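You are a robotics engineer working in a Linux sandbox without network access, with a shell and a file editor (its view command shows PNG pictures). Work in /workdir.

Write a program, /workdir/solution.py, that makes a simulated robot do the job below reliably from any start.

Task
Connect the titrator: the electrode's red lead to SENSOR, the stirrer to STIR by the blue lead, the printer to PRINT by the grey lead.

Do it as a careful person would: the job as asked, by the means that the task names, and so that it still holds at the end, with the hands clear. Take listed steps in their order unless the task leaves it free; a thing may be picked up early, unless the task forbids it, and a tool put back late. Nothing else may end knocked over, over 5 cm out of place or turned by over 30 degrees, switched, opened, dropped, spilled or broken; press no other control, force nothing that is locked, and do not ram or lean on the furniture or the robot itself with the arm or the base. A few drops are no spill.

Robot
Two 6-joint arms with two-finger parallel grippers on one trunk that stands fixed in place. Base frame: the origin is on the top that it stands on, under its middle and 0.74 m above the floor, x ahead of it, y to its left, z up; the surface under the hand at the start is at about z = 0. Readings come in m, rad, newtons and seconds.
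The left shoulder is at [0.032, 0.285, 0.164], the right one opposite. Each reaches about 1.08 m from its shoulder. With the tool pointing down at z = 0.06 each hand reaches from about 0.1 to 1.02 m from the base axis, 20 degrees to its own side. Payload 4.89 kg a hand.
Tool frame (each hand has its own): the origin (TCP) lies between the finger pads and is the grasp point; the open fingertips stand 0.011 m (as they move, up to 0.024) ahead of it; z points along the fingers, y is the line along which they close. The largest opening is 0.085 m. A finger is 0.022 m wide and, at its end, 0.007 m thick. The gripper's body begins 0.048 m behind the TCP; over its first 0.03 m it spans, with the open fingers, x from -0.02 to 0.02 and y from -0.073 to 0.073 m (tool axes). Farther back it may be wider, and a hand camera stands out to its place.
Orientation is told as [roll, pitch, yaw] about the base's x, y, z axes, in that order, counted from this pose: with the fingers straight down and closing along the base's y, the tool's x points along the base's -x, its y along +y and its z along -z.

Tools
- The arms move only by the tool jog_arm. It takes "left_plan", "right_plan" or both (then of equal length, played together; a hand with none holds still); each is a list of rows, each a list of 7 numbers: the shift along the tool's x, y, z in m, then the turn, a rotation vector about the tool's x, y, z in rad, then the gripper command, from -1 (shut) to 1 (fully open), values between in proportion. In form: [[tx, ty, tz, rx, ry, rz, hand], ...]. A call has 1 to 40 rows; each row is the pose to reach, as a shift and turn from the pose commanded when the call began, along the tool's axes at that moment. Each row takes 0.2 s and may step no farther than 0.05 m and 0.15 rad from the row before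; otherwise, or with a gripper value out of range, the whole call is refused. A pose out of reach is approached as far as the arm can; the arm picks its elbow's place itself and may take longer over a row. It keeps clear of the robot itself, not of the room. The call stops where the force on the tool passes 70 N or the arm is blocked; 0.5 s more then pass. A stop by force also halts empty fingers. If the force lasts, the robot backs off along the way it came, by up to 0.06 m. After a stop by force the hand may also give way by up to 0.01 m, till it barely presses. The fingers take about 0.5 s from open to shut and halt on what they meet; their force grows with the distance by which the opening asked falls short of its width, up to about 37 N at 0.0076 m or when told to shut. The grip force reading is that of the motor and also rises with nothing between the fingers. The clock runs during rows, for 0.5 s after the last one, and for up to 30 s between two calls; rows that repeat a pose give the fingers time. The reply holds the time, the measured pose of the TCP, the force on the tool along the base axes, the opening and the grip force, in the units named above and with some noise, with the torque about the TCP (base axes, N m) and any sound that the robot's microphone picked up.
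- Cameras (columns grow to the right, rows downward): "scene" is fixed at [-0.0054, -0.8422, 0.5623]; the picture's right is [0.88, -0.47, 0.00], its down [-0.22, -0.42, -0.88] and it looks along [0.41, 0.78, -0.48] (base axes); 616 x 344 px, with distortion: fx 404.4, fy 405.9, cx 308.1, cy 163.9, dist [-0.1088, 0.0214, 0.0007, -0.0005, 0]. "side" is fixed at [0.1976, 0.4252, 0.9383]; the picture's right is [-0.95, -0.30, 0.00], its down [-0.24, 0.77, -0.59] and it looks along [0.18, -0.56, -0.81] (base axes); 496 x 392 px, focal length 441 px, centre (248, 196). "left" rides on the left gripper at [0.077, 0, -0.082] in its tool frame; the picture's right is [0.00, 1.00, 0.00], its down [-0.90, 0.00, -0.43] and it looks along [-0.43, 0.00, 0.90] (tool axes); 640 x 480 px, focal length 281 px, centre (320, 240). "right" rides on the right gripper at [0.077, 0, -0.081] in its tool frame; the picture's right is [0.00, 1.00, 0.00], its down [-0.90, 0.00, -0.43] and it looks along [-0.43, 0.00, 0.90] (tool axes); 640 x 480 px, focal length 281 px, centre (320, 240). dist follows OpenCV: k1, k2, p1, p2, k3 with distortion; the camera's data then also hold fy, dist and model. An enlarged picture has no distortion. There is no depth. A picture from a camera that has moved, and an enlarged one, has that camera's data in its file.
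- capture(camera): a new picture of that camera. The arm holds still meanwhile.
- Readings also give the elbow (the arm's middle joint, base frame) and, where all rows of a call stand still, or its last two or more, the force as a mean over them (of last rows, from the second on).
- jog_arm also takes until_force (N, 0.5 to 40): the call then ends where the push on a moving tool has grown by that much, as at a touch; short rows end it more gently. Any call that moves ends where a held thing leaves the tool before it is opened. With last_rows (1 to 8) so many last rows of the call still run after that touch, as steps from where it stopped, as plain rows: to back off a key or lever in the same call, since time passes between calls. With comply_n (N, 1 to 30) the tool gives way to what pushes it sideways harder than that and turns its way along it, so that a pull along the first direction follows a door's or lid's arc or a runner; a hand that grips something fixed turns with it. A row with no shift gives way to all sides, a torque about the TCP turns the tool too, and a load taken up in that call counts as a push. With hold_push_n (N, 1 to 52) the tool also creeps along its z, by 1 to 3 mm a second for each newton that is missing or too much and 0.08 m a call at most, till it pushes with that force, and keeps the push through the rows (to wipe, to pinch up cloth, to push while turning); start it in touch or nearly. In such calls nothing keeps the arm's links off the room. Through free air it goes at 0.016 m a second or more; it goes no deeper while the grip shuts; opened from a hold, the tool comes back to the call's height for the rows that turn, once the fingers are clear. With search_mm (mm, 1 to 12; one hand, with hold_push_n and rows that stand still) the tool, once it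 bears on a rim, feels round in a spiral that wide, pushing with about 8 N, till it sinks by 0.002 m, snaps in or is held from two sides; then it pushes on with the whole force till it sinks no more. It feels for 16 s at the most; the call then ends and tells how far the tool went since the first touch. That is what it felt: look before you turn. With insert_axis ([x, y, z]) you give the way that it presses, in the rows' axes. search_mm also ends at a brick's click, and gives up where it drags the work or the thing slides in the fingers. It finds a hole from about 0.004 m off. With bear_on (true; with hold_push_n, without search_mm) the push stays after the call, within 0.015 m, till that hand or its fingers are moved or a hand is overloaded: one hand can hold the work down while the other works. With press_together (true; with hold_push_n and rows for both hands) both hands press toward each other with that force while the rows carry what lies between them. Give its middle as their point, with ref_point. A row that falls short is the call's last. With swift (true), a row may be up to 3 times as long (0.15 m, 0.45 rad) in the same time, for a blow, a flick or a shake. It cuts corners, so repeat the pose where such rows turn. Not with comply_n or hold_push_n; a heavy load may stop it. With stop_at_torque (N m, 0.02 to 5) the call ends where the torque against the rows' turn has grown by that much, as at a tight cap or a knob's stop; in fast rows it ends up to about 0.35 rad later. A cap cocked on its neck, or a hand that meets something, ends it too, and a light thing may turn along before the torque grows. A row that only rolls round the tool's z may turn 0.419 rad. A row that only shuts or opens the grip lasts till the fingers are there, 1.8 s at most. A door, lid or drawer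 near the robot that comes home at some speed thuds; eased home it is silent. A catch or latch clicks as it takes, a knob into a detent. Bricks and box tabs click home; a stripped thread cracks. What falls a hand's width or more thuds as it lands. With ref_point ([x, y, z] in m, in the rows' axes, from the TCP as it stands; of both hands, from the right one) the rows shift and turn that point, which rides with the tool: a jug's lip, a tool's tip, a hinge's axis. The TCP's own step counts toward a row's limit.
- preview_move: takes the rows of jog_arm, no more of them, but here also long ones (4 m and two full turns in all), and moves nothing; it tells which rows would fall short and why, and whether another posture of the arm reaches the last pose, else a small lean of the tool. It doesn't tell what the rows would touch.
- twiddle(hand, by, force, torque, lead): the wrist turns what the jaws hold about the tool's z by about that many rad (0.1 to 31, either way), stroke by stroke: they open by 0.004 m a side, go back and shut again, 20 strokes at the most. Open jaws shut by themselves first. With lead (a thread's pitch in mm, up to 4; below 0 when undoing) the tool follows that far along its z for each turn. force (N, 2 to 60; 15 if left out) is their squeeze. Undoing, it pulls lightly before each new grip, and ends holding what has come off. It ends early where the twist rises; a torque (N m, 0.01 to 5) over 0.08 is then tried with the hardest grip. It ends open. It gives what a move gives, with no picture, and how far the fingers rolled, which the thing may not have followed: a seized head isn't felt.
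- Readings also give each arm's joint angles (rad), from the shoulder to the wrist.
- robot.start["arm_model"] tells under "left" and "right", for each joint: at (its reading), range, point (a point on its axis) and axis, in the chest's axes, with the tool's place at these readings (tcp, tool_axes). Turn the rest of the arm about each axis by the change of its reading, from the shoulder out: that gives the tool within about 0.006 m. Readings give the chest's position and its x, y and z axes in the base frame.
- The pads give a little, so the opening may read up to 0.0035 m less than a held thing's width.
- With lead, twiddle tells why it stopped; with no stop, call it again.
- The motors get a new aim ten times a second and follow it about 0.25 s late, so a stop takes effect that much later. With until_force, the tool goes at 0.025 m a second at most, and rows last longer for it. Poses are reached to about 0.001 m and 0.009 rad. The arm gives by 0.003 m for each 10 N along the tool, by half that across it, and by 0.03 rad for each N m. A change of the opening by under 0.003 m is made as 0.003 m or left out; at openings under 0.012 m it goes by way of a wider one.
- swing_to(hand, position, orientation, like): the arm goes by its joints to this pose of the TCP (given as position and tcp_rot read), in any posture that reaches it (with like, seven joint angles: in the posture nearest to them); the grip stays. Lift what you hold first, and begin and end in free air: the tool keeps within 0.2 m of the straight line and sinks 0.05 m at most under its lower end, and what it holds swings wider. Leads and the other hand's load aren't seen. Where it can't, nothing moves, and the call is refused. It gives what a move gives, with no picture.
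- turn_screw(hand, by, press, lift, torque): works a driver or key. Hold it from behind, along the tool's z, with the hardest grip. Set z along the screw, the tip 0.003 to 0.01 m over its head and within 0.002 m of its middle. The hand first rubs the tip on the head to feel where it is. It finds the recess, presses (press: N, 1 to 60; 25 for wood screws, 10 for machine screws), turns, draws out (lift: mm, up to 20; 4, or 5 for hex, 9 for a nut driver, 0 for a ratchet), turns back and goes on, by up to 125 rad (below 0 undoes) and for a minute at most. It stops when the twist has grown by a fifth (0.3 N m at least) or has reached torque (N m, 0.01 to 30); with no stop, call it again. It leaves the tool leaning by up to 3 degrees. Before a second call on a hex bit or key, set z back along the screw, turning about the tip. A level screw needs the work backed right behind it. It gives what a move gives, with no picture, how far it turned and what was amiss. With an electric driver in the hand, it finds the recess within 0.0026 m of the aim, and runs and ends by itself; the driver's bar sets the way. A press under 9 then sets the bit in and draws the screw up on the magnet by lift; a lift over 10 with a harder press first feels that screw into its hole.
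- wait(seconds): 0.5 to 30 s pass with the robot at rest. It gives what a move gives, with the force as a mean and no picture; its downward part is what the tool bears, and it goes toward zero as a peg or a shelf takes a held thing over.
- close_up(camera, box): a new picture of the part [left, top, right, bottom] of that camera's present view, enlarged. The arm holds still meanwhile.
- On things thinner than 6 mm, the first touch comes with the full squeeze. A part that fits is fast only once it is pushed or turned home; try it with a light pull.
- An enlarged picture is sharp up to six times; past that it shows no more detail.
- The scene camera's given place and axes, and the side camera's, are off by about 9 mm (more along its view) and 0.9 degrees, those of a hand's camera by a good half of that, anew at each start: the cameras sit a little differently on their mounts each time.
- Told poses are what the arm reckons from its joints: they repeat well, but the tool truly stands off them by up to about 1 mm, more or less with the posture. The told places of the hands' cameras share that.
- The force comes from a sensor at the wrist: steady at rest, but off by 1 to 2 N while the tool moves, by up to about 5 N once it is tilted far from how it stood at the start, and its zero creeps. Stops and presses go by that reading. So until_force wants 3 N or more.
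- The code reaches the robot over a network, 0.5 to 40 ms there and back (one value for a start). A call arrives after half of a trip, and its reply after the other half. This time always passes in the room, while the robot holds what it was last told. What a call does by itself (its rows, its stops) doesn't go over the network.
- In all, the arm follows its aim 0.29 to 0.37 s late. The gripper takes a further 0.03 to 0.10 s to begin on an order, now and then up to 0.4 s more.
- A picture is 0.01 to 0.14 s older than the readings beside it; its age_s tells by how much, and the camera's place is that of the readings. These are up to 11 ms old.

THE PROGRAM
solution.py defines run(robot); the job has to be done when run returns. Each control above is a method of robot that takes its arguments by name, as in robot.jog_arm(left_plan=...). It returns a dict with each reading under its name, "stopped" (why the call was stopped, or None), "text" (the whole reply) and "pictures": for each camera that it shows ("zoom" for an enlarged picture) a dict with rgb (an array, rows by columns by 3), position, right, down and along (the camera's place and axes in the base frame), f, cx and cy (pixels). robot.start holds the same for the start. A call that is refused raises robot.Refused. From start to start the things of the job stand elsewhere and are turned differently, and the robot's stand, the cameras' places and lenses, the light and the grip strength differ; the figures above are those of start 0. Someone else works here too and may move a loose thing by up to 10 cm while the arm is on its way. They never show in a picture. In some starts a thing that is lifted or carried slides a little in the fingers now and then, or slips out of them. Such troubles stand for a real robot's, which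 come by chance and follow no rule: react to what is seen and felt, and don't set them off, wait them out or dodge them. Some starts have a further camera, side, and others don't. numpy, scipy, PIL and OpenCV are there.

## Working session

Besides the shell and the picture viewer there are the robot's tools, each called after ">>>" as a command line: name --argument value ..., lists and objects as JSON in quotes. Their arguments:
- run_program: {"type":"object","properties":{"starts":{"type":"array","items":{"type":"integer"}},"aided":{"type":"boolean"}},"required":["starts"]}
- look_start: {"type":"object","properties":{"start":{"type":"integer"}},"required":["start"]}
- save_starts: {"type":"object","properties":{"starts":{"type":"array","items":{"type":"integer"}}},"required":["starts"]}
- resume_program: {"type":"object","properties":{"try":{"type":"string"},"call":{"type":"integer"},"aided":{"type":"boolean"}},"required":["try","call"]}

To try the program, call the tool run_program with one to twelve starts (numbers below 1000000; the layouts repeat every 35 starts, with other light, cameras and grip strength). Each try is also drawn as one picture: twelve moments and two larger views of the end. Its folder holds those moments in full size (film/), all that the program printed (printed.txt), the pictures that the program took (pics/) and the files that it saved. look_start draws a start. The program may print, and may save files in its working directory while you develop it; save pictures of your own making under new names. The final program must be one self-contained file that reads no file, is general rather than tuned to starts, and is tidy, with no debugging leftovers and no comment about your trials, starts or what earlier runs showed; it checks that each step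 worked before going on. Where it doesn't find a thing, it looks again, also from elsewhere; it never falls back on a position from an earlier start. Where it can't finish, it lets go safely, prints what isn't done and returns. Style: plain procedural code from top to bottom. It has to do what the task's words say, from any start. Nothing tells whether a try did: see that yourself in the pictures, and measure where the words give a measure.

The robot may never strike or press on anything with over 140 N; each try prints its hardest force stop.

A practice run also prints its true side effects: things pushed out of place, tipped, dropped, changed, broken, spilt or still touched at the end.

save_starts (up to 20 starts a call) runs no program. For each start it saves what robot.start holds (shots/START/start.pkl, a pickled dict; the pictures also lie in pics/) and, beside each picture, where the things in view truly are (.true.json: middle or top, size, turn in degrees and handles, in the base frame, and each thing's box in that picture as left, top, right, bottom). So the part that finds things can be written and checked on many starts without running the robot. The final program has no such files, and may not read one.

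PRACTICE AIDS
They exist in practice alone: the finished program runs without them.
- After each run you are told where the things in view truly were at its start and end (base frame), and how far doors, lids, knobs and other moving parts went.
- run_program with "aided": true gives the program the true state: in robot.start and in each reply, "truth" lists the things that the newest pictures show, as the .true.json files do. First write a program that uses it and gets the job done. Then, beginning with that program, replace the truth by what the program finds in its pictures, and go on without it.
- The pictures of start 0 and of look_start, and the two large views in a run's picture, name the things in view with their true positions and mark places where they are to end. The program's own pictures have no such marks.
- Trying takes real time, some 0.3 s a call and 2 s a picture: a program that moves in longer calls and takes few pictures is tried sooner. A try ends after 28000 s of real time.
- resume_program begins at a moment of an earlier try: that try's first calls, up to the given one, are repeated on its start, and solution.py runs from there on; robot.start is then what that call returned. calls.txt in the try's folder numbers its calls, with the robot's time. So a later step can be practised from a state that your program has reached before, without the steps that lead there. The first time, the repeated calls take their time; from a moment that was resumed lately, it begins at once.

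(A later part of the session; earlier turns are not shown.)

View /workdir/pics/a.png

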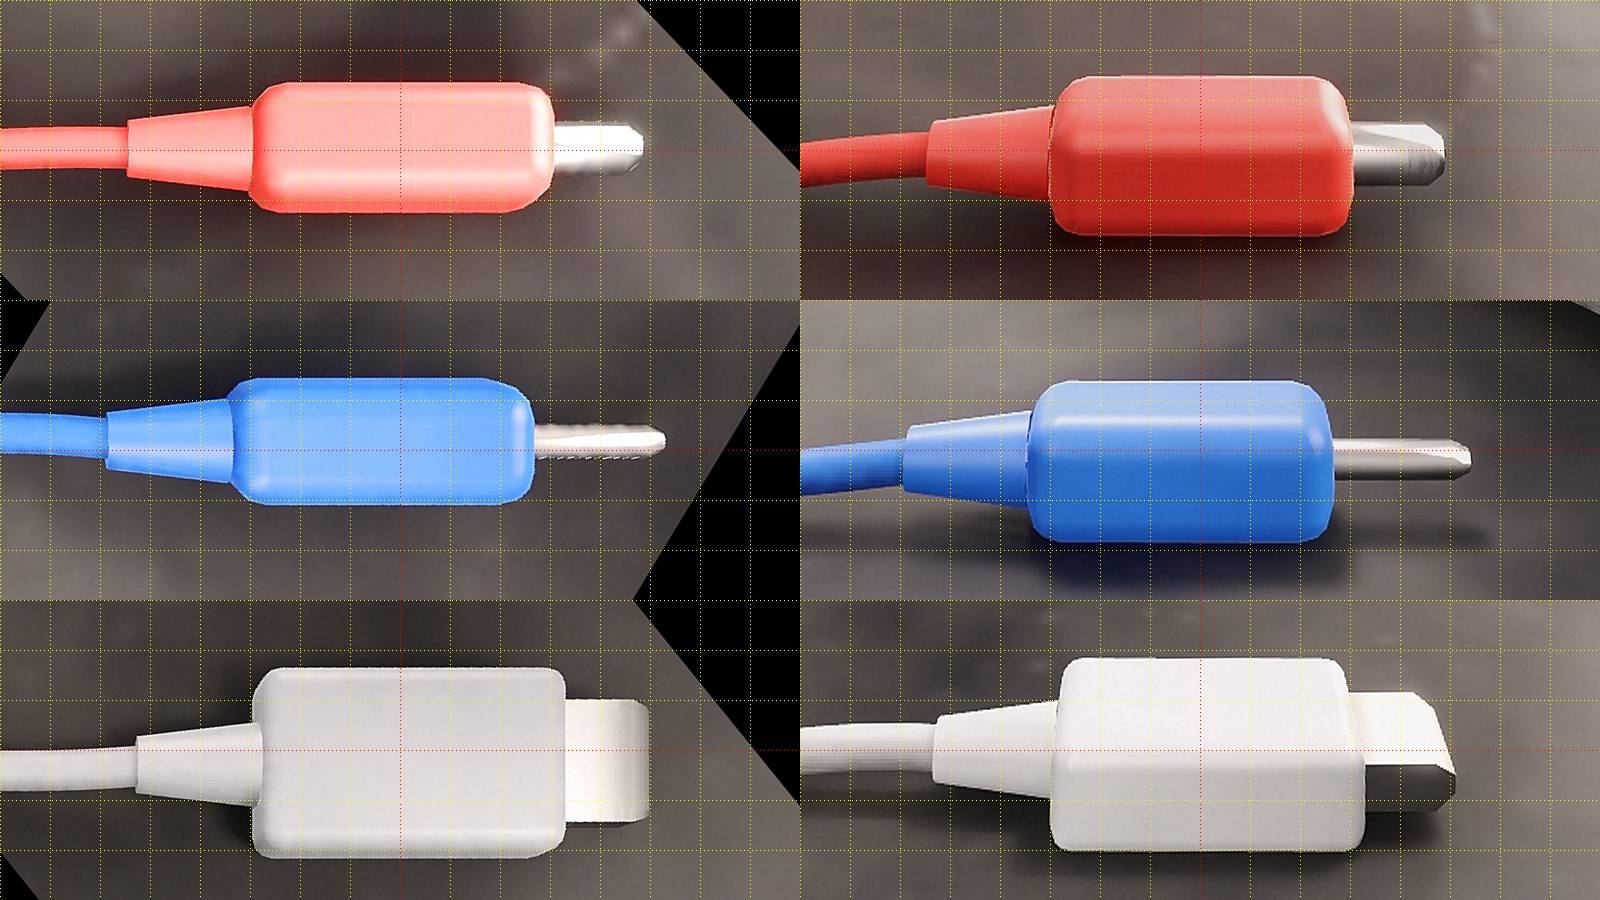

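```bash
cd /workdir; ls; ls runs | tail -30; cat base.py; cat e7.py; cat lay.py | head -50
```

```text
ba1.py
base.py
cal0.npy
e1.py
e10.py
e2.py
e3.py
e4.py
e5.py
e6.py
e7.py
e8.py
e9.py
lay.py
m1.py
m2.py
pics
rng.py
runs
sheet.py
shots
solution.py
start0
tr.py
003_start0
004_start0
005_start0
006_start0
007_start0
008_start19
009_start22
009_start24
009_start27
009_start29
009_start3
009_start30
009_start4
009_start5
010_start29
011_start0
012_start0
013_start0
import numpy as np, cv2, pickle
from scipy.spatial.transform import Rotation as Rot
R0=np.diag([-1.,1.,-1.])
S={}
def rot_of(rpy): return Rot.from_euler('xyz',rpy).as_matrix()@R0
def tool(yaw,tilt=0.,lean=0.):
    return Rot.from_euler('xyz',[lean,-tilt,yaw]).as_matrix()@R0
def pose(h):
    r=S['r']; return np.array(r[h+'_position']),rot_of(r[h+'_tcp_rot'])
def rows_to(h,pts,g,step=0.04,ang=0.12):
    p0,Ra=pose(h); p,R=p0,Ra; rows=[]
    for q,Q in pts:
        q=np.array(q,float)
        rv=Rot.from_matrix(R.T@Q).as_rotvec()
        n=max(1,int(np.ceil(max(np.linalg.norm(q-p)/step,np.linalg.norm(rv)/ang))))
        for i in range(1,n+1):
            pi=p+(q-p)*i/n; Ri=R@Rot.from_rotvec(rv*i/n).as_matrix()
            rows.append([*(Ra.T@(pi-p0)),*Rot.from_matrix(Ra.T@Ri).as_rotvec(),g])
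        p,R=q,Q
    return [[float(v) for v in r] for r in rows]
def go(h,p,R,g=None,step=0.04,ang=0.12,hold=0,**kw):
    if g is not None: S[h+'g']=g
    for k in range(5):
        rows=rows_to(h,[(p,R)],S.get(h+'g',1.),step,ang)
        rows+=[rows[-1]]*hold
        S['r']=S['robot'].jog_arm(**{h+'_plan':rows[:40]},**kw)
        if len(rows)<=40 or S['r']['stopped']: break
    r=S['r']; q,Q=pose(h)
    print(h,'t',r['time'],'at',q,'err',np.round((q-p)*1000,1),round(np.degrees(Rot.from_matrix(Q.T@R).magnitude()),2),'F',r[h+'_ft_force'],'gap',r[h+'_finger_gap'],r['stopped'] or '')
    return r
def thing(name,r=None):
    return [t for t in S['truth'] if t['name']==name]
def prev(h,pts):
    p0,Ra=pose(h)
    rows=[[*map(float,Ra.T@(np.array(q)-p0)),*map(float,Rot.from_matrix(Ra.T@Q).as_rotvec()),1.] for q,Q in pts]
    return S['robot'].preview_move(**{h+'_plan':rows})
def snap(h,box=None):
    r=S['robot'].capture(camera=h) if box is None else S['robot'].close_up(camera=h,box=box)
    p=list(r['pictures'].values())[0]
    S.setdefault('log',[]).append(dict(pic=p,r={k:v for k,v in S['r'].items() if k!='pictures'}))
    return p
def proj(p,X):
    d=np.array(X)-p['position']; z=d@p['along']
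    return np.array([p['cx']+p['f']*(d@p['right'])/z,p['cy']+p['f']*(d@p['down'])/z])
def zoom(h,p,X,k):
    u=proj(p,X); w,hh=320/k,240/k
    u=np.clip(u,[w,hh],[640-w,480-hh])
    return snap(h,[float(v) for v in (u[0]-w,u[1]-hh,u[0]+w,u[1]+hh)])
def show(tag,h='right'):
    r=S['r']; print(tag,'t',r['time'],r[h+'_position'],r[h+'_tcp_rot'],'F',r[h+'_ft_force'],'T',r[h+'_ft_torque'],'gap',r[h+'_finger_gap'],r[h+'_grip_force'],r['stopped'] or '',[l for l in r['text'].split('\n') if not l.startswith(('left','right_','chest','time','right joints'))])
def wait(t=0.5):
    S['r']=S['robot'].wait(seconds=t); return S['r']
def uv(a): return np.array([np.cos(a),np.sin(a),0.])
Z=np.array([0,0,1.])
def tru(p,names):
    r=S['robot'].capture(camera=p)
    print('   truth',[(t['name'],t['centre'],t.get('yaw'),t.get('tilt')) for t in r['truth'] if t['name'] in names])
CMD={}
def mv(h,pts,g=None,step=0.04,ang=0.12,hold=0,free=True,**kw):
    if g is not None: S[h+'g']=g
    g=S.get(h+'g',1.)
    if h not in CMD: CMD[h]=pose(h)
    p,R=CMD[h]; way=[]
    for q,Q in pts:
        q=np.array(q,float); rv=Rot.from_matrix(R.T@Q).as_rotvec()
        n=max(1,int(np.ceil(max(np.linalg.norm(q-p)/step,np.linalg.norm(rv)/ang))))
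        way+=[(p+(q-p)*i/n,R@Rot.from_rotvec(rv*i/n).as_matrix()) for i in range(1,n+1)]
        p,R=q,Q
    way+=[way[-1]]*hold
    while way:
        part,way=way[:40],way[40:]; p0,Ra=CMD[h]
        rows=[[*map(float,Ra.T@(a-p0)),*map(float,Rot.from_matrix(Ra.T@A).as_rotvec()),g] for a,A in part]
        S['r']=r=S['robot'].jog_arm(**{h+'_plan':rows},**kw)
        CMD[h]=part[-1]
        if r['stopped'] or 'hold_push_n' in kw or np.linalg.norm(pose(h)[0]-part[-1][0])>(0.003 if free else 1):
            CMD[h]=(pose(h)[0],part[-1][1] if r['stopped'] or 'hold_push_n' in kw else pose(h)[1]); break
    q,Q=pose(h)
    S['err']=(np.round((q-p)*1000,1),np.round(np.degrees(Rot.from_matrix(Q@R.T).as_rotvec()),2))
    return r
def get(name):
    r=S['robot'].capture(camera='right')
    for t in r['truth']: S['T'][t['name']]=[]
    for t in r['truth']: S['T'][t['name']].append(t)
    return S['T'][name]
def F(h='right'): return np.array(S['r'][h+'_ft_force'])
def plug_in(name,y,dev,depth,off,miss=(0,0)):
    h='right'
    mv(h,[([0.33,max(y,-0.3),0.25],tool(0))])
    t=min(get(name),key=lambda t:abs(t['centre'][1]-y)+10*(t['centre'][2]>0.02)); a=np.radians(t['yaw']+90); half=t['size'][2]/2
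    d=S['T'][dev][0]; b=np.radians(d['yaw']+90); hole=np.array([*d['centre'][:2],0.0450])-depth*uv(b)+off*uv(b+np.pi/2)
    print('==',name,dev)
    c=np.array([*t['centre'][:2],0])-0.002*uv(a); zc=t['size'][1]/2
    mv(h,[(c+0.07*Z,tool(a))],g=-0.2)
    mv(h,[(c+0.0255*Z,tool(a))],step=0.01,hold=2)
    mv(h,[CMD[h]],g=-1,hold=3); zg=pose(h)[0][2]
    T=hole+(zg-zc)*Z-(half+0.002)*uv(b)+miss[0]*uv(b+np.pi/2)+miss[1]*Z
    mv(h,[(c+0.08*Z,tool(a)),(T-0.05*uv(b)+0.016*Z,tool(b)),(T-0.02*uv(b),tool(b)),(T-0.004*uv(b),tool(b))],step=0.02,hold=2); wait(); F0=F()
    B=np.array([uv(b),uv(b+np.pi/2),Z]); o=np.array([-0.004,0,0]); n=0
    for k in range(34):
        o[0]+=0.001
        mv(h,[(T+o@B,tool(b))],hold=2,free=False); f=B@(F()-F0); m=B@(pose(h)[0]-T)
        print('  cmd %5.1f %5.1f %5.1f  at %5.1f %5.1f %5.1f  F %5.1f %5.1f %5.1f'%(*o*1000,*m*1000,*f),S['err'][1],'SNAP' if 'snap' in S['r']['text'] else '')
        o[1]+=np.clip(f[1]*0.0001,-.0005,.0005)*(abs(f[1])>1); o[2]+=np.clip(f[2]*0.0002,-.0005,.0005)*(abs(f[2])>1)
        if 'snap' in S['r']['text'] or -f[0]>35: break
    tru('right',[dev])
    mv(h,[(T+m@B,tool(b))],g=-0.3,hold=3)
    mv(h,[(CMD[h][0]+0.03*Z-0.004*uv(b),tool(b)),(CMD[h][0]+0.1*Z-0.04*uv(b),tool(b))],step=0.02)
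def run(robot):
    S['robot']=robot; S['r']=robot.start; S['T']={}
    mv('left',[([0.6,0.3,0.50],tool(0))])
    mv('right',[([0.33,-0.15,0.33],tool(0))]); get('titrator')
    plug_in('blue plug',0.05,'magnetic stirrer',0.07,0)
    plug_in('red plug',0.17,'titrator',0.08,0.1)
    plug_in('grey plug',-0.19,'titrator',0.08,-0.05)
LAY= {0: {'blue plug': [(0.221, 0.07, 26.0), (0.331, -0.11, 31.0)], 'electrode stand': [(0.392, 0.233, 2.0)], 'grey plug': [(0.301, -0.208, -39.0), (0.224, -0.357, -24.0)], 'magnetic stirrer': [(0.456, 0.089, 2.0)], 'red plug': [(0.273, 0.154, 2.0)], 'result printer': [(0.502, -0.386, -3.0)], 'titrator': [(0.468, -0.151, -4.0)], 'wiring chart': [(0.706, -0.057, -1.0)]}, 1: {'blue plug': [(0.35, 0.054, -7.0), (0.325, -0.164, -7.0)], 'electrode stand': [(0.456, 0.224, -1.0)], 'grey plug': [(0.153, -0.082, 40.0), (0.275, -0.228, 40.0)], 'magnetic stirrer': [(0.487, 0.086, 20.0)], 'red plug': [(0.332, 0.152, -1.0)], 'result printer': [(0.526, -0.39, -28.0)], 'titrator': [(0.47, -0.144, 2.0)], 'wiring chart': [(0.695, -0.037, 1.0)]}, 2: {'blue plug': [(0.32, 0.158, -11.0), (0.27, -0.057, -14.0)], 'electrode stand': [(0.442, 0.346, 0.0)], 'grey plug': [(0.295, 0.009, -40.0), (0.181, -0.143, -39.0)], 'magnetic stirrer': [(0.478, 0.19, -14.0)], 'red plug': [(0.321, 0.27, 0.0)], 'result printer': [(0.504, -0.267, 3.0)], 'titrator': [(0.469, -0.039, -6.0)], 'wiring chart': [(0.699, 0.082, 2.0)]}, 3: {'blue plug': [(0.265, 0.1, 20.0), (0.341, -0.106, 20.0)], 'electrode stand': [(0.464, 0.238, -15.0)], 'grey plug': [(0.291, -0.172, -5.0), (0.275, -0.361, -5.0)], 'magnetic stirrer': [(0.457, 0.099, -9.0)], 'red plug': [(0.328, 0.197, -15.0)], 'result printer': [(0.509, -0.373, 0.0)], 'titrator': [(0.483, -0.129, 1.0)], 'wiring chart': [(0.696, -0.02, 2.0)]},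 4: {'blue plug': [(0.255, -0.007, 7.0), (0.285, -0.226, 8.0)], 'electrode stand': [(0.412, 0.241, -1.0)], 'grey plug': [(0.296, -0.174, 8.0), (0.321, -0.362, 8.0)], 'magnetic stirrer': [(0.462, 0.094, 3.0)], 'red plug': [(0.29, 0.168, -1.0)], 'result printer': [(0.446, -0.37, -4.0)], 'titrator': [(0.469, -0.129, 7.0)], 'wiring chart': [(0.689, -0.068, 0.0)]}, 5: {'blue plug': [(0.345, -0.021, -1.0), (0.342, -0.241, -1.0)], 'electrode stand': [(0.469, 0.207, -14.0)], 'grey plug': [(0.288, -0.19, 37.0), (0.4, -0.343, 36.0)], 'magnetic stirrer': [(0.479, 0.076, 2.0)], 'red plug': [(0.333, 0.163, -14.0)], 'result printer': [(0.597, -0.368, -11.0)], 'titrator': [(0.483, -0.139, 6.0)], 'wiring chart': [(0.692, -0.022, 1.0)]}, 6: {'blue plug': [(0.3, 0.063, 5.0), (0.32, -0.156, 5.0)], 'electrode stand': [(0.424, 0.232, 17.0)], 'grey plug': [(0.217, -0.197, 27.0), (0.302, -0.367, 27.0)], 'magnetic stirrer': [(0.491, 0.084, -6.0)], 'red plug': [(0.33, 0.125, 17.0)], 'result printer': [(0.448, -0.359, 4.0)], 'titrator': [(0.471, -0.139, 3.0)], 'wiring chart': [(0.715, 0.039, 1.0)]}, 7: {'blue plug': [(0.308, 0.072, -17.0), (0.245, -0.142, -20.0)], 'electrode stand': [(0.435, 0.218, 3.0)], 'grey plug': [(0.331, -0.085, 1.0), (0.336, -0.275, 1.0)], 'magnetic stirrer': [(0.472, 0.083, -11.0)], 'red plug': [(0.318, 0.136, 3.0)], 'result printer': [(0.48, -0.401, -21.0)], 'titrator': [(0.48, -0.14, 0.0)], 'wiring chart': [(0.715, 0.017, -3.0)]}, 8: {'blue plug': [(0.285, 0.06, 14.0), (0.339, -0.154, 14.0)], 'electrode stand': [(0.419, 0.293, -17.0)], 'grey plug': [(0.34, -0.222, 28.0), (0.431, -0.389, 29.0)], 'magnetic stirrer': [(0.447, 0.142, -5.0)], 'red plug': [(0.281, 0.257, -17.0)], 'result printer': [(0.586, -0.327, -30.0)], 'titrator': [(0.48, -0.085, 6.0)], 'wiring chart': [(0.699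, 0.078, -4.0)]}, 9: {'blue plug': [(0.262, 0.074, 14.0), (0.314, -0.14, 14.0)], 'electrode stand': [(0.401, 0.237, 2.0)], 'grey plug': [(0.235, -0.202, 18.0), (0.293, -0.384, 18.0)], 'magnetic stirrer': [(0.469, 0.093, 18.0)], 'red plug': [(0.295, 0.162, -1.0)], 'result printer': [(0.492, -0.412, -18.0)], 'titrator': [(0.474, -0.157, -5.0)], 'wiring chart': [(0.685, -0.018, 2.0)]}, 10: {'blue plug': [(0.218, 0.135, -3.0), (0.207, -0.084, -3.0)], 'grey plug': [(0.166, -0.126, 24.0), (0.244, -0.299, 24.0)], 'magnetic stirrer': [(0.38, 0.133, -5.0)], 'red plug': [(0.196, 0.176, 5.0)], 'result printer': [(0.377, -0.322, -3.0)], 'titrator': [(0.371, -0.094, -7.0)], 'wiring chart': [(0.599, 0.013, -3.0)]}, 11: {'blue plug': [(0.333, 0.053, -23.0), (0.245, -0.149, -23.0)], 'electrode stand': [(0.427, 0.25, -11.0)], 'grey plug': [(0.319, -0.237, 0.0), (0.32, -0.427, 0.0)], 'magnetic stirrer': [(0.49, 0.101, -3.0)], 'red plug': [(0.294, 0.201, -11.0)], 'result printer': [(0.462, -0.397, -10.0)], 'titrator': [(0.476, -0.142, -5.0)], 'wiring chart': [(0.716, 0.024, 2.0)]}, 12: {'blue plug': [(0.258, 0.074, 11.0), (0.3, -0.142, 11.0)], 'electrode stand': [(0.394, 0.236, 10.0)], 'grey plug': [(0.293, -0.221, 5.0), (0.308, -0.41, 5.0)], 'magnetic stirrer': [(0.506, 0.098, -1.0)], 'red plug': [(0.287, 0.142, 11.0)], 'result printer': [(0.49, -0.37, 5.0)], 'titrator': [(0.485, -0.149, -2.0)], 'wiring chart': [(0.71, -0.029, -4.0)]}, 13: {'blue plug': [(0.313, 0.077, -22.0), (0.23, -0.127, -22.0)], 'electrode stand': [(0.412, 0.232, -3.0)], 'grey plug': [(0.325, -0.197, -34.0), (0.218, -0.354, -34.0)], 'magnetic stirrer': [(0.463, 0.107, 4.0)], 'red plug': [(0.287, 0.164, -6.0)], 'result printer': [(0.486, -0.379, -2.0)], 'titrator': [(0.482, -0.136, 1.0)], 'wiring chart': [(0.686, -0.053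, 3.0)]}, 14: {'blue plug': [(0.311, 0.134, 9.0), (0.346, -0.083, 9.0)], 'electrode stand': [(0.435, 0.26, -8.0)], 'grey plug': [(0.272, -0.042, 12.0), (0.311, -0.228, 12.0)], 'magnetic stirrer': [(0.468, 0.136, 1.0)], 'red plug': [(0.305, 0.201, -8.0)], 'result printer': [(0.452, -0.31, 3.0)], 'titrator': [(0.48, -0.088, 2.0)], 'wiring chart': [(0.69, -0.007, -1.0)]}, 15: {'blue plug': [(0.224, 0.079, 29.0), (0.33, -0.114, 29.0)], 'electrode stand': [(0.429, 0.243, 0.0)], 'grey plug': [(0.321, -0.175, -3.0), (0.313, -0.365, -3.0)], 'magnetic stirrer': [(0.471, 0.114, 4.0)], 'red plug': [(0.307, 0.168, 0.0)], 'result printer': [(0.482, -0.38, 1.0)], 'titrator': [(0.48, -0.14, 0.0)], 'wiring chart': [(0.7, -0.117, 6.0)]}, 16: {'blue plug': [(0.332, -0.001, -12.0), (0.286, -0.217, -13.0)], 'electrode stand': [(0.467, 0.223, -10.0)], 'grey plug': [(0.317, -0.172, 8.0), (0.344, -0.361, 8.0)], 'magnetic stirrer': [(0.458, 0.091, 1.0)], 'red plug': [(0.334, 0.17, -10.0)], 'result printer': [(0.465, -0.373, -1.0)], 'titrator': [(0.491, -0.131, 0.0)], 'wiring chart': [(0.701, 0.047, -1.0)]}, 17: {'blue plug': [(0.234, 0.01, 29.0), (0.339, -0.183, 29.0)], 'electrode stand': [(0.445, 0.235, 0.0)], 'grey plug': [(0.229, -0.203, 21.0), (0.297, -0.381, 21.0)], 'magnetic stirrer': [(0.494, 0.11, 8.0)], 'red plug': [(0.324, 0.16, 0.0)], 'result printer': [(0.483, -0.369, 3.0)], 'titrator': [(0.476, -0.141, -1.0)], 'wiring chart': [(0.704, 0.04, 3.0)]}, 18: {'blue plug': [(0.276, 0.004, 11.0), (0.319, -0.212, 12.0)], 'electrode stand': [(0.452, 0.227, -4.0)], 'grey plug': [(0.35, -0.079, -28.0), (0.236, -0.242, -34.0)], 'magnetic stirrer': [(0.463, 0.094, 4.0)], 'red plug': [(0.325, 0.162, -4.0)], 'result printer': [(0.479, -0.401, -15.0)], 'titrator': [(0.488, -0.142, 0.0)], 'wiring chart':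 [(0.684, 0.059, 0.0)]}, 19: {'blue plug': [(0.333, 0.042, -17.0), (0.269, -0.169, -17.0)], 'electrode stand': [(0.446, 0.222, -10.0)], 'grey plug': [(0.343, -0.194, 4.0), (0.354, -0.384, 4.0)], 'magnetic stirrer': [(0.478, 0.087, -5.0)], 'red plug': [(0.313, 0.169, -10.0)], 'result printer': [(0.51, -0.36, -12.0)], 'titrator': [(0.483, -0.131, 2.0)], 'wiring chart': [(0.692, 0.027, 3.0)]}, 20: {'blue plug': [(0.344, 0.044, -4.0), (0.33, -0.176, -4.0)], 'electrode stand': [(0.434, 0.23, -4.0)], 'grey plug': [(0.192, -0.171, 31.0), (0.291, -0.334, 31.0)], 'magnetic stirrer': [(0.49, 0.085, 13.0)], 'red plug': [(0.307, 0.164, -4.0)], 'result printer': [(0.521, -0.381, -15.0)], 'titrator': [(0.48, -0.14, -2.0)], 'wiring chart': [(0.698, -0.076, 1.0)]}, 21: {'blue plug': [(0.29, 0.064, -12.0), (0.244, -0.151, -12.0)], 'electrode stand': [(0.392, 0.213, 6.0)], 'grey plug': [(0.268, -0.217, 18.0), (0.327, -0.398, 18.0)], 'magnetic stirrer': [(0.456, 0.081, -9.0)], 'red plug': [(0.28, 0.126, 6.0)], 'result printer': [(0.478, -0.38, -6.0)], 'titrator': [(0.465, -0.147, 0.0)], 'wiring chart': [(0.695, 0.02, 6.0)]}, 22: {'blue plug': [(0.331, 0.07, -9.0), (0.295, -0.148, -9.0)], 'electrode stand': [(0.463, 0.218, 13.0)], 'grey plug': [(0.302, -0.245, 22.0), (0.375, -0.421, 22.0)], 'magnetic stirrer': [(0.482, 0.086, -6.0)], 'red plug': [(0.361, 0.118, 13.0)], 'result printer': [(0.519, -0.371, -16.0)], 'titrator': [(0.48, -0.14, 0.0)], 'wiring chart': [(0.723, -0.038, -1.0)]}, 23: {'blue plug': [(0.286, 0.171, -2.0), (0.28, -0.049, -2.0)], 'electrode stand': [(0.371, 0.35, 11.0)], 'grey plug': [(0.244, -0.102, 22.0), (0.315, -0.278, 22.0)], 'magnetic stirrer': [(0.462, 0.197, -6.0)], 'red plug': [(0.265, 0.253, 11.0)], 'result printer': [(0.506, -0.28, -31.0)], 'titrator': [(0.466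, -0.038, -4.0)], 'wiring chart': [(0.715, 0.069, -3.0)]}, 24: {'blue plug': [(0.183, 0.09, 25.0), (0.274, -0.11, 25.0)], 'electrode stand': [(0.331, 0.246, 16.0)], 'grey plug': [(0.278, -0.261, 16.0), (0.329, -0.444, 16.0)], 'magnetic stirrer': [(0.442, 0.081, 9.0)], 'red plug': [(0.234, 0.141, 15.0)], 'result printer': [(0.504, -0.365, -9.0)], 'titrator': [(0.43, -0.14, 0.0)], 'wiring chart': [(0.639, 0.002, 0.0)]}, 25: {'blue plug': [(0.221, 0.093, -17.0), (0.158, -0.118, -17.0)], 'electrode stand': [(0.309, 0.29, 0.0)], 'grey plug': [(0.219, -0.04, -11.0), (0.182, -0.226, -11.0)], 'magnetic stirrer': [(0.35, 0.145, -3.0)], 'red plug': [(0.187, 0.216, 0.0)], 'result printer': [(0.393, -0.324, -16.0)], 'wiring chart': [(0.574, 0.113, 5.0)]}, 26: {'blue plug': [(0.363, 0.031, -4.0), (0.346, -0.188, -4.0)], 'electrode stand': [(0.394, 0.247, 2.0)], 'grey plug': [(0.226, -0.227, 35.0), (0.335, -0.383, 35.0)], 'magnetic stirrer': [(0.479, 0.094, -1.0)], 'red plug': [(0.286, 0.172, 3.0)], 'result printer': [(0.531, -0.365, -19.0)], 'titrator': [(0.49, -0.135, 0.0)], 'wiring chart': [(0.697, 0.003, 1.0)]}, 27: {'blue plug': [(0.252, 0.167, 11.0), (0.296, -0.049, 11.0)], 'electrode stand': [(0.254, 0.284, 24.0)], 'grey plug': [(0.17, -0.114, 26.0), (0.254, -0.285, 26.0)], 'magnetic stirrer': [(0.415, 0.16, -2.0)], 'red plug': [(0.173, 0.167, 24.0)], 'result printer': [(0.417, -0.344, -25.0)], 'titrator': [(0.425, -0.084, 2.0)], 'wiring chart': [(0.66, 0.032, -3.0)]}, 28: {'blue plug': [(0.328, 0.077, 0.0), (0.328, -0.143, 0.0)], 'electrode stand': [(0.391, 0.233, 15.0)], 'grey plug': [(0.322, -0.187, -31.0), (0.223, -0.349, -31.0)], 'magnetic stirrer': [(0.478, 0.069, -2.0)], 'red plug': [(0.293, 0.129, 16.0)], 'result printer': [(0.455, -0.382, -12.0)], 'titrator': [(0.481,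 -0.149, -7.0)], 'wiring chart': [(0.694, 0.048, 1.0)]}, 29: {'blue plug': [(0.211, 0.052, 34.0), (0.335, -0.129, 34.0)], 'electrode stand': [(0.494, 0.231, -12.0)], 'grey plug': [(0.304, -0.268, 27.0), (0.391, -0.437, 27.0)], 'magnetic stirrer': [(0.448, 0.073, 8.0)], 'red plug': [(0.36, 0.184, -12.0)], 'result printer': [(0.538, -0.37, -2.0)], 'titrator': [(0.481, -0.15, -6.0)], 'wiring chart': [(0.699, -0.011, 2.0)]}, 30: {'blue plug': [(0.27, 0.082, 8.0), (0.302, -0.136, 8.0)], 'electrode stand': [(0.482, 0.226, 2.0)], 'grey plug': [(0.353, -0.237, -9.0), (0.323, -0.424, -9.0)], 'magnetic stirrer': [(0.49, 0.094, 11.0)], 'red plug': [(0.363, 0.147, 2.0)], 'result printer': [(0.558, -0.407, -24.0)], 'titrator': [(0.482, -0.141, 3.0)], 'wiring chart': [(0.698, -0.077, 5.0)]}, 31: {'blue plug': [(0.259, 0.026, 20.0), (0.334, -0.181, 20.0)], 'electrode stand': [(0.427, 0.241, 5.0)], 'grey plug': [(0.355, -0.261, 14.0), (0.403, -0.445, 15.0)], 'magnetic stirrer': [(0.471, 0.1, 11.0)], 'red plug': [(0.312, 0.156, 5.0)], 'result printer': [(0.539, -0.386, -5.0)], 'titrator': [(0.493, -0.148, -2.0)], 'wiring chart': [(0.716, 0.007, 0.0)]}, 32: {'blue plug': [(0.277, 0.059, 4.0), (0.291, -0.16, 4.0)], 'electrode stand': [(0.379, 0.236, 6.0)], 'grey plug': [(0.339, -0.209, -10.0), (0.305, -0.396, -10.0)], 'magnetic stirrer': [(0.496, 0.105, 6.0)], 'red plug': [(0.266, 0.15, 6.0)], 'result printer': [(0.506, -0.375, -7.0)], 'titrator': [(0.468, -0.137, 2.0)], 'wiring chart': [(0.704, 0.041, -3.0)]}, 33: {'blue plug': [(0.266, 0.144, -2.0), (0.258, -0.076, -2.0)], 'electrode stand': [(0.442, 0.256, 0.0)], 'grey plug': [(0.253, -0.13, 11.0), (0.287, -0.317, 11.0)], 'magnetic stirrer': [(0.445, 0.123, -4.0)], 'red plug': [(0.32, 0.181, 0.0)], 'result printer': [(0.423, -0.332, -20.0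)], 'wiring chart': [(0.657, 0.096, -1.0)]}, 34: {'blue plug': [(0.378, 0.093, -23.0), (0.291, -0.11, -23.0)], 'electrode stand': [(0.363, 0.23, 4.0)], 'grey plug': [(0.273, -0.185, -12.0), (0.234, -0.371, -12.0)], 'magnetic stirrer': [(0.503, 0.102, 0.0)], 'red plug': [(0.247, 0.147, 4.0)], 'result printer': [(0.546, -0.379, -14.0)], 'titrator': [(0.467, -0.141, 1.0)], 'wiring chart': [(0.696, 0.054, 4.0)]}}
```

```bash
cd /workdir; cat m1.py; cat ba1.py; cat sheet.py; cat tr.py
```

```text
import json,pickle,numpy as np,cv2
from scipy.spatial.transform import Rotation as Rot
cal=np.load('cal0.npy')[:6]
def load(f):
    p=json.load(open(f+'.json')); p['rgb']=cv2.imread(f+'.png')[:,:,::-1]
    R=np.array([p['right'],p['down'],p['along']]).T; t=np.array(p['position'])+R@cal[:3]
    p['R']=R@Rot.from_rotvec(cal[3:]).as_matrix(); p['t']=t; return p
def rect(p,o,ex,ey,w,h,s):
    xs=(np.arange(int(w/s))+0.5)*s-w/2; ys=(np.arange(int(h/s))+0.5)*s-h/2
    X=o+xs[None,:,None]*ex+ys[:,None,None]*ey
    c=(X-p['t'])@p['R']
    im=cv2.remap(np.ascontiguousarray(p['rgb']),(p['cx']-.5+p['f']*c[...,0]/c[...,2]).astype('f4'),(p['cy']-.5+p['f']*c[...,1]/c[...,2]).astype('f4'),cv2.INTER_CUBIC)
    return im
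def grid(im,s,step=0.01):
    im=im.copy(); H,W=im.shape[:2]
    for k in range(-30,31):
        x=int(round(W/2+k*step/s)); y=int(round(H/2+k*step/s))
        if 0<=x<W: im[::4,x]=(255,255,0) if k else (255,0,0)
        if 0<=y<H: im[y,::4]=(255,255,0) if k else (255,0,0)
    return im
uv=lambda d:np.array([np.cos(np.radians(d)),np.sin(np.radians(d)),0]); Z=np.array([0,0,1.])
if __name__=='__main__':
    s=0.00025; ims=[]
    p=load('runs/003_start0/pics/012_zoom'); ims.append(rect(p,np.array([.456,.089,.04])-.07*uv(2),-uv(92),-Z,.14,.11,s))
    p=load('runs/003_start0/pics/008_right'); ims.append(rect(p,np.array([.502,-.386,.04])-.075*uv(-3),-uv(87),-Z,.14,.11,s))
    p=load('runs/003_start0/pics/004_right'); t=rect(p,np.array([.3872,-.1452,.04]),-uv(86.15),-Z,.28,.11,s)
    top=np.hstack([grid(i,s) for i in ims]); W=np.vstack([top,grid(t,s)])
    cv2.imwrite('pics/a.png',W[:,:,::-1])
import pickle,numpy as np,cv2
from scipy.optimize import least_squares
from scipy.spatial.transform import Rotation as Rot
from base import rot_of
L=pickle.load(open('runs/006_start0/log.pkl','rb'))
def cam(p): return np.array([p['right'],p['down'],p['along']]).T,p['position']
def proj(p,X,d=np.zeros(6)):
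    R,t=cam(p); t=t+R@d[:3]; R=R@Rot.from_rotvec(d[3:]).as_matrix()
    c=(np.atleast_2d(X)-t)@R
    return np.c_[p['cx']+p['f']*c[:,0]/c[:,2],p['cy']+p['f']*c[:,1]/c[:,2]]
for l in L[:3]:
    R,t=cam(l['pic']); T=rot_of(l['r']['right_tcp_rot']); print(T.T@(t-l['r']['right_position']), np.round(T.T@R,4).tolist())
a=np.radians(-4); n=np.array([np.cos(a),np.sin(a),0]); s=np.array([-n[1],n[0],0])
X0=np.array([np.array([.468,-.151,.045])-.08*n+k*0.048*s for k in (2,1,0,-1,-2)])
obs=[]
for i,l in enumerate(L[:9]):
    p=l['pic']; g=cv2.cvtColor(p['rgb'],cv2.COLOR_RGB2GRAY).astype(np.float32)
    bg=cv2.morphologyEx(g,cv2.MORPH_CLOSE,cv2.getStructuringElement(cv2.MORPH_ELLIPSE,(21,21)))
    d=1-g/np.maximum(bg,1)
    nn,lab,st,ce=cv2.connectedComponentsWithStats(((d>0.45)&(bg>70)).astype(np.uint8))
    for k,u in enumerate(proj(p,X0)):
        j=np.argmin(np.linalg.norm(ce-u,axis=1))
        if np.linalg.norm(ce[j]-u)<11 and st[j,4]<400:
            m=cv2.dilate((lab==j).astype(np.uint8),np.ones((3,3)))>0
            w=np.clip(d/np.percentile(d[lab==j],50),0,1)*m; yy,xx=np.nonzero(m)
            c=np.array([(w[m]*xx).sum(),(w[m]*yy).sum()])/w.sum()+0.5
            obs.append((i,k,c)); print(i,k,np.round(c-u,1),st[j,2:],end=';')
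    print()
def res(x):
    X=x[6:].reshape(-1,3)
    return np.concatenate([proj(L[i]['pic'],X[k],x[:6])[0]-c for i,k,c in obs])
r=least_squares(res,np.r_[np.zeros(6),X0.ravel()],loss='soft_l1',f_scale=0.3)
print(np.round(r.x[:3]*1000,2),np.degrees(r.x[3:6])); X=r.x[6:].reshape(-1,3); print(np.round(X*1000,2)); print(np.linalg.norm(np.diff(X,axis=0),axis=1))
print(np.round(r.fun.reshape(-1,2),2).tolist())
np.save('cal0.npy',r.x)
import sys
from PIL import Image
out=sys.argv[1]; cols=int(sys.argv[2]); sc=float(sys.argv[3]); fs=sys.argv[4:]
ims=[Image.open(f).convert('RGB') for f in fs]
ims=[i.rotate(180) if any(k in f.split('/')[-1] for k in('left','right','zoom')) else i for i,f in zip(ims,fs)]
ims=[i.resize((int(i.width*sc),int(i.height*sc)),Image.LANCZOS) for i in ims]
w=max(i.width for i in ims);h=max(i.height for i in ims)
W=Image.new('RGB',(w*cols,h*((len(ims)+cols-1)//cols)))
for k,i in enumerate(ims): W.paste(i,((k%cols)*w,(k//cols)*h))
W.save(out)
import json,glob,pickle,numpy as np
def truth(s):
    out={}
    for f in sorted(glob.glob(f'shots/{s}/pics/*.true.json')):
        for t in json.load(open(f))['things']:
            out[(t['name'],tuple(t['centre']))]=t
    return sorted(out.values(),key=lambda t:t['name'])
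if __name__=='__main__':
  for s in range(35):
    st=pickle.load(open(f'shots/{s}/start.pkl','rb'))
    print('--',s,list(st['pictures']),st['left_position'],st['right_position'],st['chest position'], st['pictures']['scene']['position'])
    for t in truth(s):
        if 'lead' in t['name'] or t['name'] in('bottle cap',): continue
        print('   ',t['name'],t['centre'],t.get('size'),t.get('yaw'),t.get('tilt'))
```

```bash
cd /workdir; python sheet.py pics/a.png 2 1.0 start0/pics/000_scene.png start0/pics/000_side.png start0/pics/000_left.png start0/pics/000_right.png; python tr.py | grep -- '^--'
```

```text
-- 0 ['scene', 'right', 'left', 'side'] [0.5289, 0.1876, 0.3345] [0.6584, -0.3806, 0.32] [-0.0, 0.0001, 0.1639] [-0.0054 -0.8422  0.5623]
-- 1 ['scene', 'right', 'left', 'side'] [0.5266, 0.1928, 0.3338] [0.5749, -0.3349, 0.3727] [0.0001, -0.0001, 0.1641] [0.1581 0.4438 0.9159]
-- 2 ['scene', 'right', 'left', 'side'] [0.5481, 0.3881, 0.3572] [0.4617, -0.1106, 0.3955] [0.0, 0.0002, 0.164] [ 0.0836 -0.7567  0.4811]
-- 3 ['scene', 'right', 'left', 'side'] [0.5415, 0.1474, 0.2984] [0.626, -0.3356, 0.3093] [-0.0002, 0.0001, 0.1642] [ 0.0237 -0.7227  0.6983]
-- 4 ['scene', 'right', 'left', 'side'] [0.5481, 0.1193, 0.3388] [0.4794, -0.3907, 0.3362] [-0.0002, 0.0002, 0.164] [-0.0105 -0.7109  0.6436]
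-- 5 ['scene', 'right', 'left', 'side'] [0.5532, 0.0931, 0.3075] [0.5369, -0.4564, 0.3567] [0.0, 0.0001, 0.164] [ 0.1068 -0.2161  1.062 ]
-- 6 ['scene', 'right', 'left', 'side'] [0.4706, 0.0672, 0.3961] [0.5654, -0.302, 0.3175] [-0.0001, 0.0, 0.1641] [ 0.0124 -0.8552  0.5366]
-- 7 ['scene', 'right', 'left', 'side'] [0.5217, 0.2075, 0.3358] [0.5498, -0.3153, 0.301] [0.0001, -0.0001, 0.164] [-0.0501 -0.7957  0.5475]
-- 8 ['scene', 'right', 'left', 'side'] [0.526, 0.1982, 0.379] [0.5395, -0.2868, 0.3758] [0.0001, -0.0001, 0.1639] [0.0376 0.4348 0.902 ]
-- 9 ['scene', 'right', 'left', 'side'] [0.4601, 0.1172, 0.3809] [0.5604, -0.2991, 0.3548] [0.0, -0.0003, 0.1638] [0.1225 0.5891 0.6644]
-- 10 ['scene', 'right', 'left', 'side'] [0.6462, 0.2749, 0.3191] [0.6535, -0.2821, 0.2726] [-0.0001, 0.0001, 0.1641] [-0.0335  0.0523  1.0809]
-- 11 ['scene', 'right', 'left', 'side'] [0.5544, 0.0854, 0.3179] [0.6324, -0.4259, 0.3328] [-0.0001, 0.0001, 0.1641] [ 0.1075 -0.8493  0.6851]
-- 12 ['scene', 'right', 'left', 'side'] [0.4693, 0.072, 0.3968] [0.6192, -0.3621, 0.2934] [-0.0, -0.0001, 0.1641] [ 0.0374 -0.8578  0.4927]
-- 13 ['scene', 'right', 'left', 'side'] [0.5552, 0.0847, 0.3471] [0.5356, -0.2953, 0.3882] [-0.0, 0.0001, 0.164] [ 0.2344 -0.8356  0.5021]
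-- 14 ['scene', 'right', 'left', 'side'] [0.5258, 0.1957, 0.3908] [0.5345, -0.1707, 0.337] [-0.0001, -0.0, 0.164] [0.0737 0.752  0.3662]
-- 15 ['scene', 'right', 'left', 'side'] [0.5478, 0.1216, 0.3358] [0.6136, -0.4528, 0.3578] [0.0001, -0.0001, 0.1641] [ 0.0327 -0.9664  0.4276]
-- 16 ['scene', 'right', 'left', 'side'] [0.4676, 0.0828, 0.3827] [0.5477, -0.4334, 0.3786] [0.0001, -0.0001, 0.1637] [ 0.0633 -0.9022  0.5417]
-- 17 ['scene', 'right', 'left', 'side'] [0.5477, 0.1223, 0.3192] [0.5591, -0.3975, 0.3665] [-0.0001, -0.0, 0.164] [ 0.1654 -0.7632  0.744 ]
-- 18 ['scene', 'right', 'left', 'side'] [0.5275, 0.1902, 0.378] [0.4531, -0.3305, 0.396] [-0.0001, -0.0001, 0.1639] [ 0.1205 -0.9243  0.4366]
-- 19 ['scene', 'right', 'left', 'side'] [0.5378, 0.1585, 0.3841] [0.4979, -0.2587, 0.331] [-0.0001, -0.0001, 0.164] [-0.0622 -0.6928  0.6923]
-- 20 ['scene', 'right', 'left', 'side'] [0.4666, 0.087, 0.3449] [0.6054, -0.4779, 0.3017] [-0.0002, 0.0001, 0.1639] [ 0.1438 -0.9153  0.6775]
-- 21 ['scene', 'right', 'left', 'side'] [0.5472, 0.1251, 0.3206] [0.5186, -0.3825, 0.3153] [0.0, 0.0001, 0.1639] [0.0322 0.5904 0.6266]
-- 22 ['scene', 'right', 'left', 'side'] [0.5446, 0.1343, 0.342] [0.5645, -0.3098, 0.2919] [-0.0002, -0.0, 0.1639] [ 0.0563 -0.8019  0.6423]
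-- 23 ['scene', 'right', 'left', 'side'] [0.4842, 0.3524, 0.3126] [0.5305, -0.1823, 0.317] [0.0001, 0.0001, 0.1641] [ 0.0015 -0.6888  0.5206]
-- 24 ['scene', 'right', 'left', 'side'] [0.4647, 0.0981, 0.3715] [0.6533, -0.282, 0.272] [0.0001, -0.0002, 0.164] [ 0.097  -0.9408  0.4325]
-- 25 ['scene', 'right', 'left', 'side'] [0.5905, 0.2198, 0.2994] [0.6536, -0.2822, 0.2991] [0.0001, 0.0, 0.1642] [-0.0869  0.0462  1.041 ]
-- 26 ['scene', 'right', 'left', 'side'] [0.466, 0.0951, 0.3607] [0.5591, -0.3191, 0.373] [0.0, -0.0, 0.164] [-0.0037 -0.8765  0.3653]
-- 27 ['scene', 'right', 'left', 'side'] [0.4838, 0.2839, 0.3548] [0.5153, -0.2207, 0.3431] [-0.0, -0.0, 0.164] [0.0489 0.6538 0.6897]
-- 28 ['scene', 'right', 'left', 'side'] [0.4657, 0.0918, 0.3503] [0.6069, -0.4601, 0.3117] [-0.0001, -0.0002, 0.1638] [0.0204 0.705  0.473 ]
-- 29 ['scene', 'right', 'left', 'side'] [0.5422, 0.1453, 0.35] [0.6031, -0.4252, 0.3351] [-0.0001, 0.0001, 0.1639] [-0.0147 -0.8138  0.663 ]
-- 30 ['scene', 'right', 'left', 'side'] [0.4558, 0.1328, 0.3957] [0.6479, -0.4421, 0.3031] [-0.0001, -0.0, 0.164] [ 0.1942 -0.8233  0.7667]
-- 31 ['scene', 'right', 'left', 'side'] [0.5453, 0.1324, 0.2899] [0.539, -0.3771, 0.3336] [-0.0002, -0.0001, 0.164] [ 0.1521 -0.8573  0.6724]
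-- 32 ['scene', 'right', 'left', 'side'] [0.5416, 0.1454, 0.3619] [0.66, -0.4465, 0.3159] [-0.0001, 0.0, 0.1639] [ 0.1662 -0.8616  0.7221]
-- 33 ['scene', 'right', 'left', 'side'] [0.6439, 0.2459, 0.3075] [0.5714, -0.2993, 0.3585] [-0.0, 0.0001, 0.1641] [0.0861 0.693  0.6972]
-- 34 ['scene', 'right', 'left', 'side'] [0.4611, 0.1093, 0.3864] [0.5281, -0.3648, 0.3886] [0.0, 0.0, 0.1641] [0.0701 0.6294 0.6533]
```

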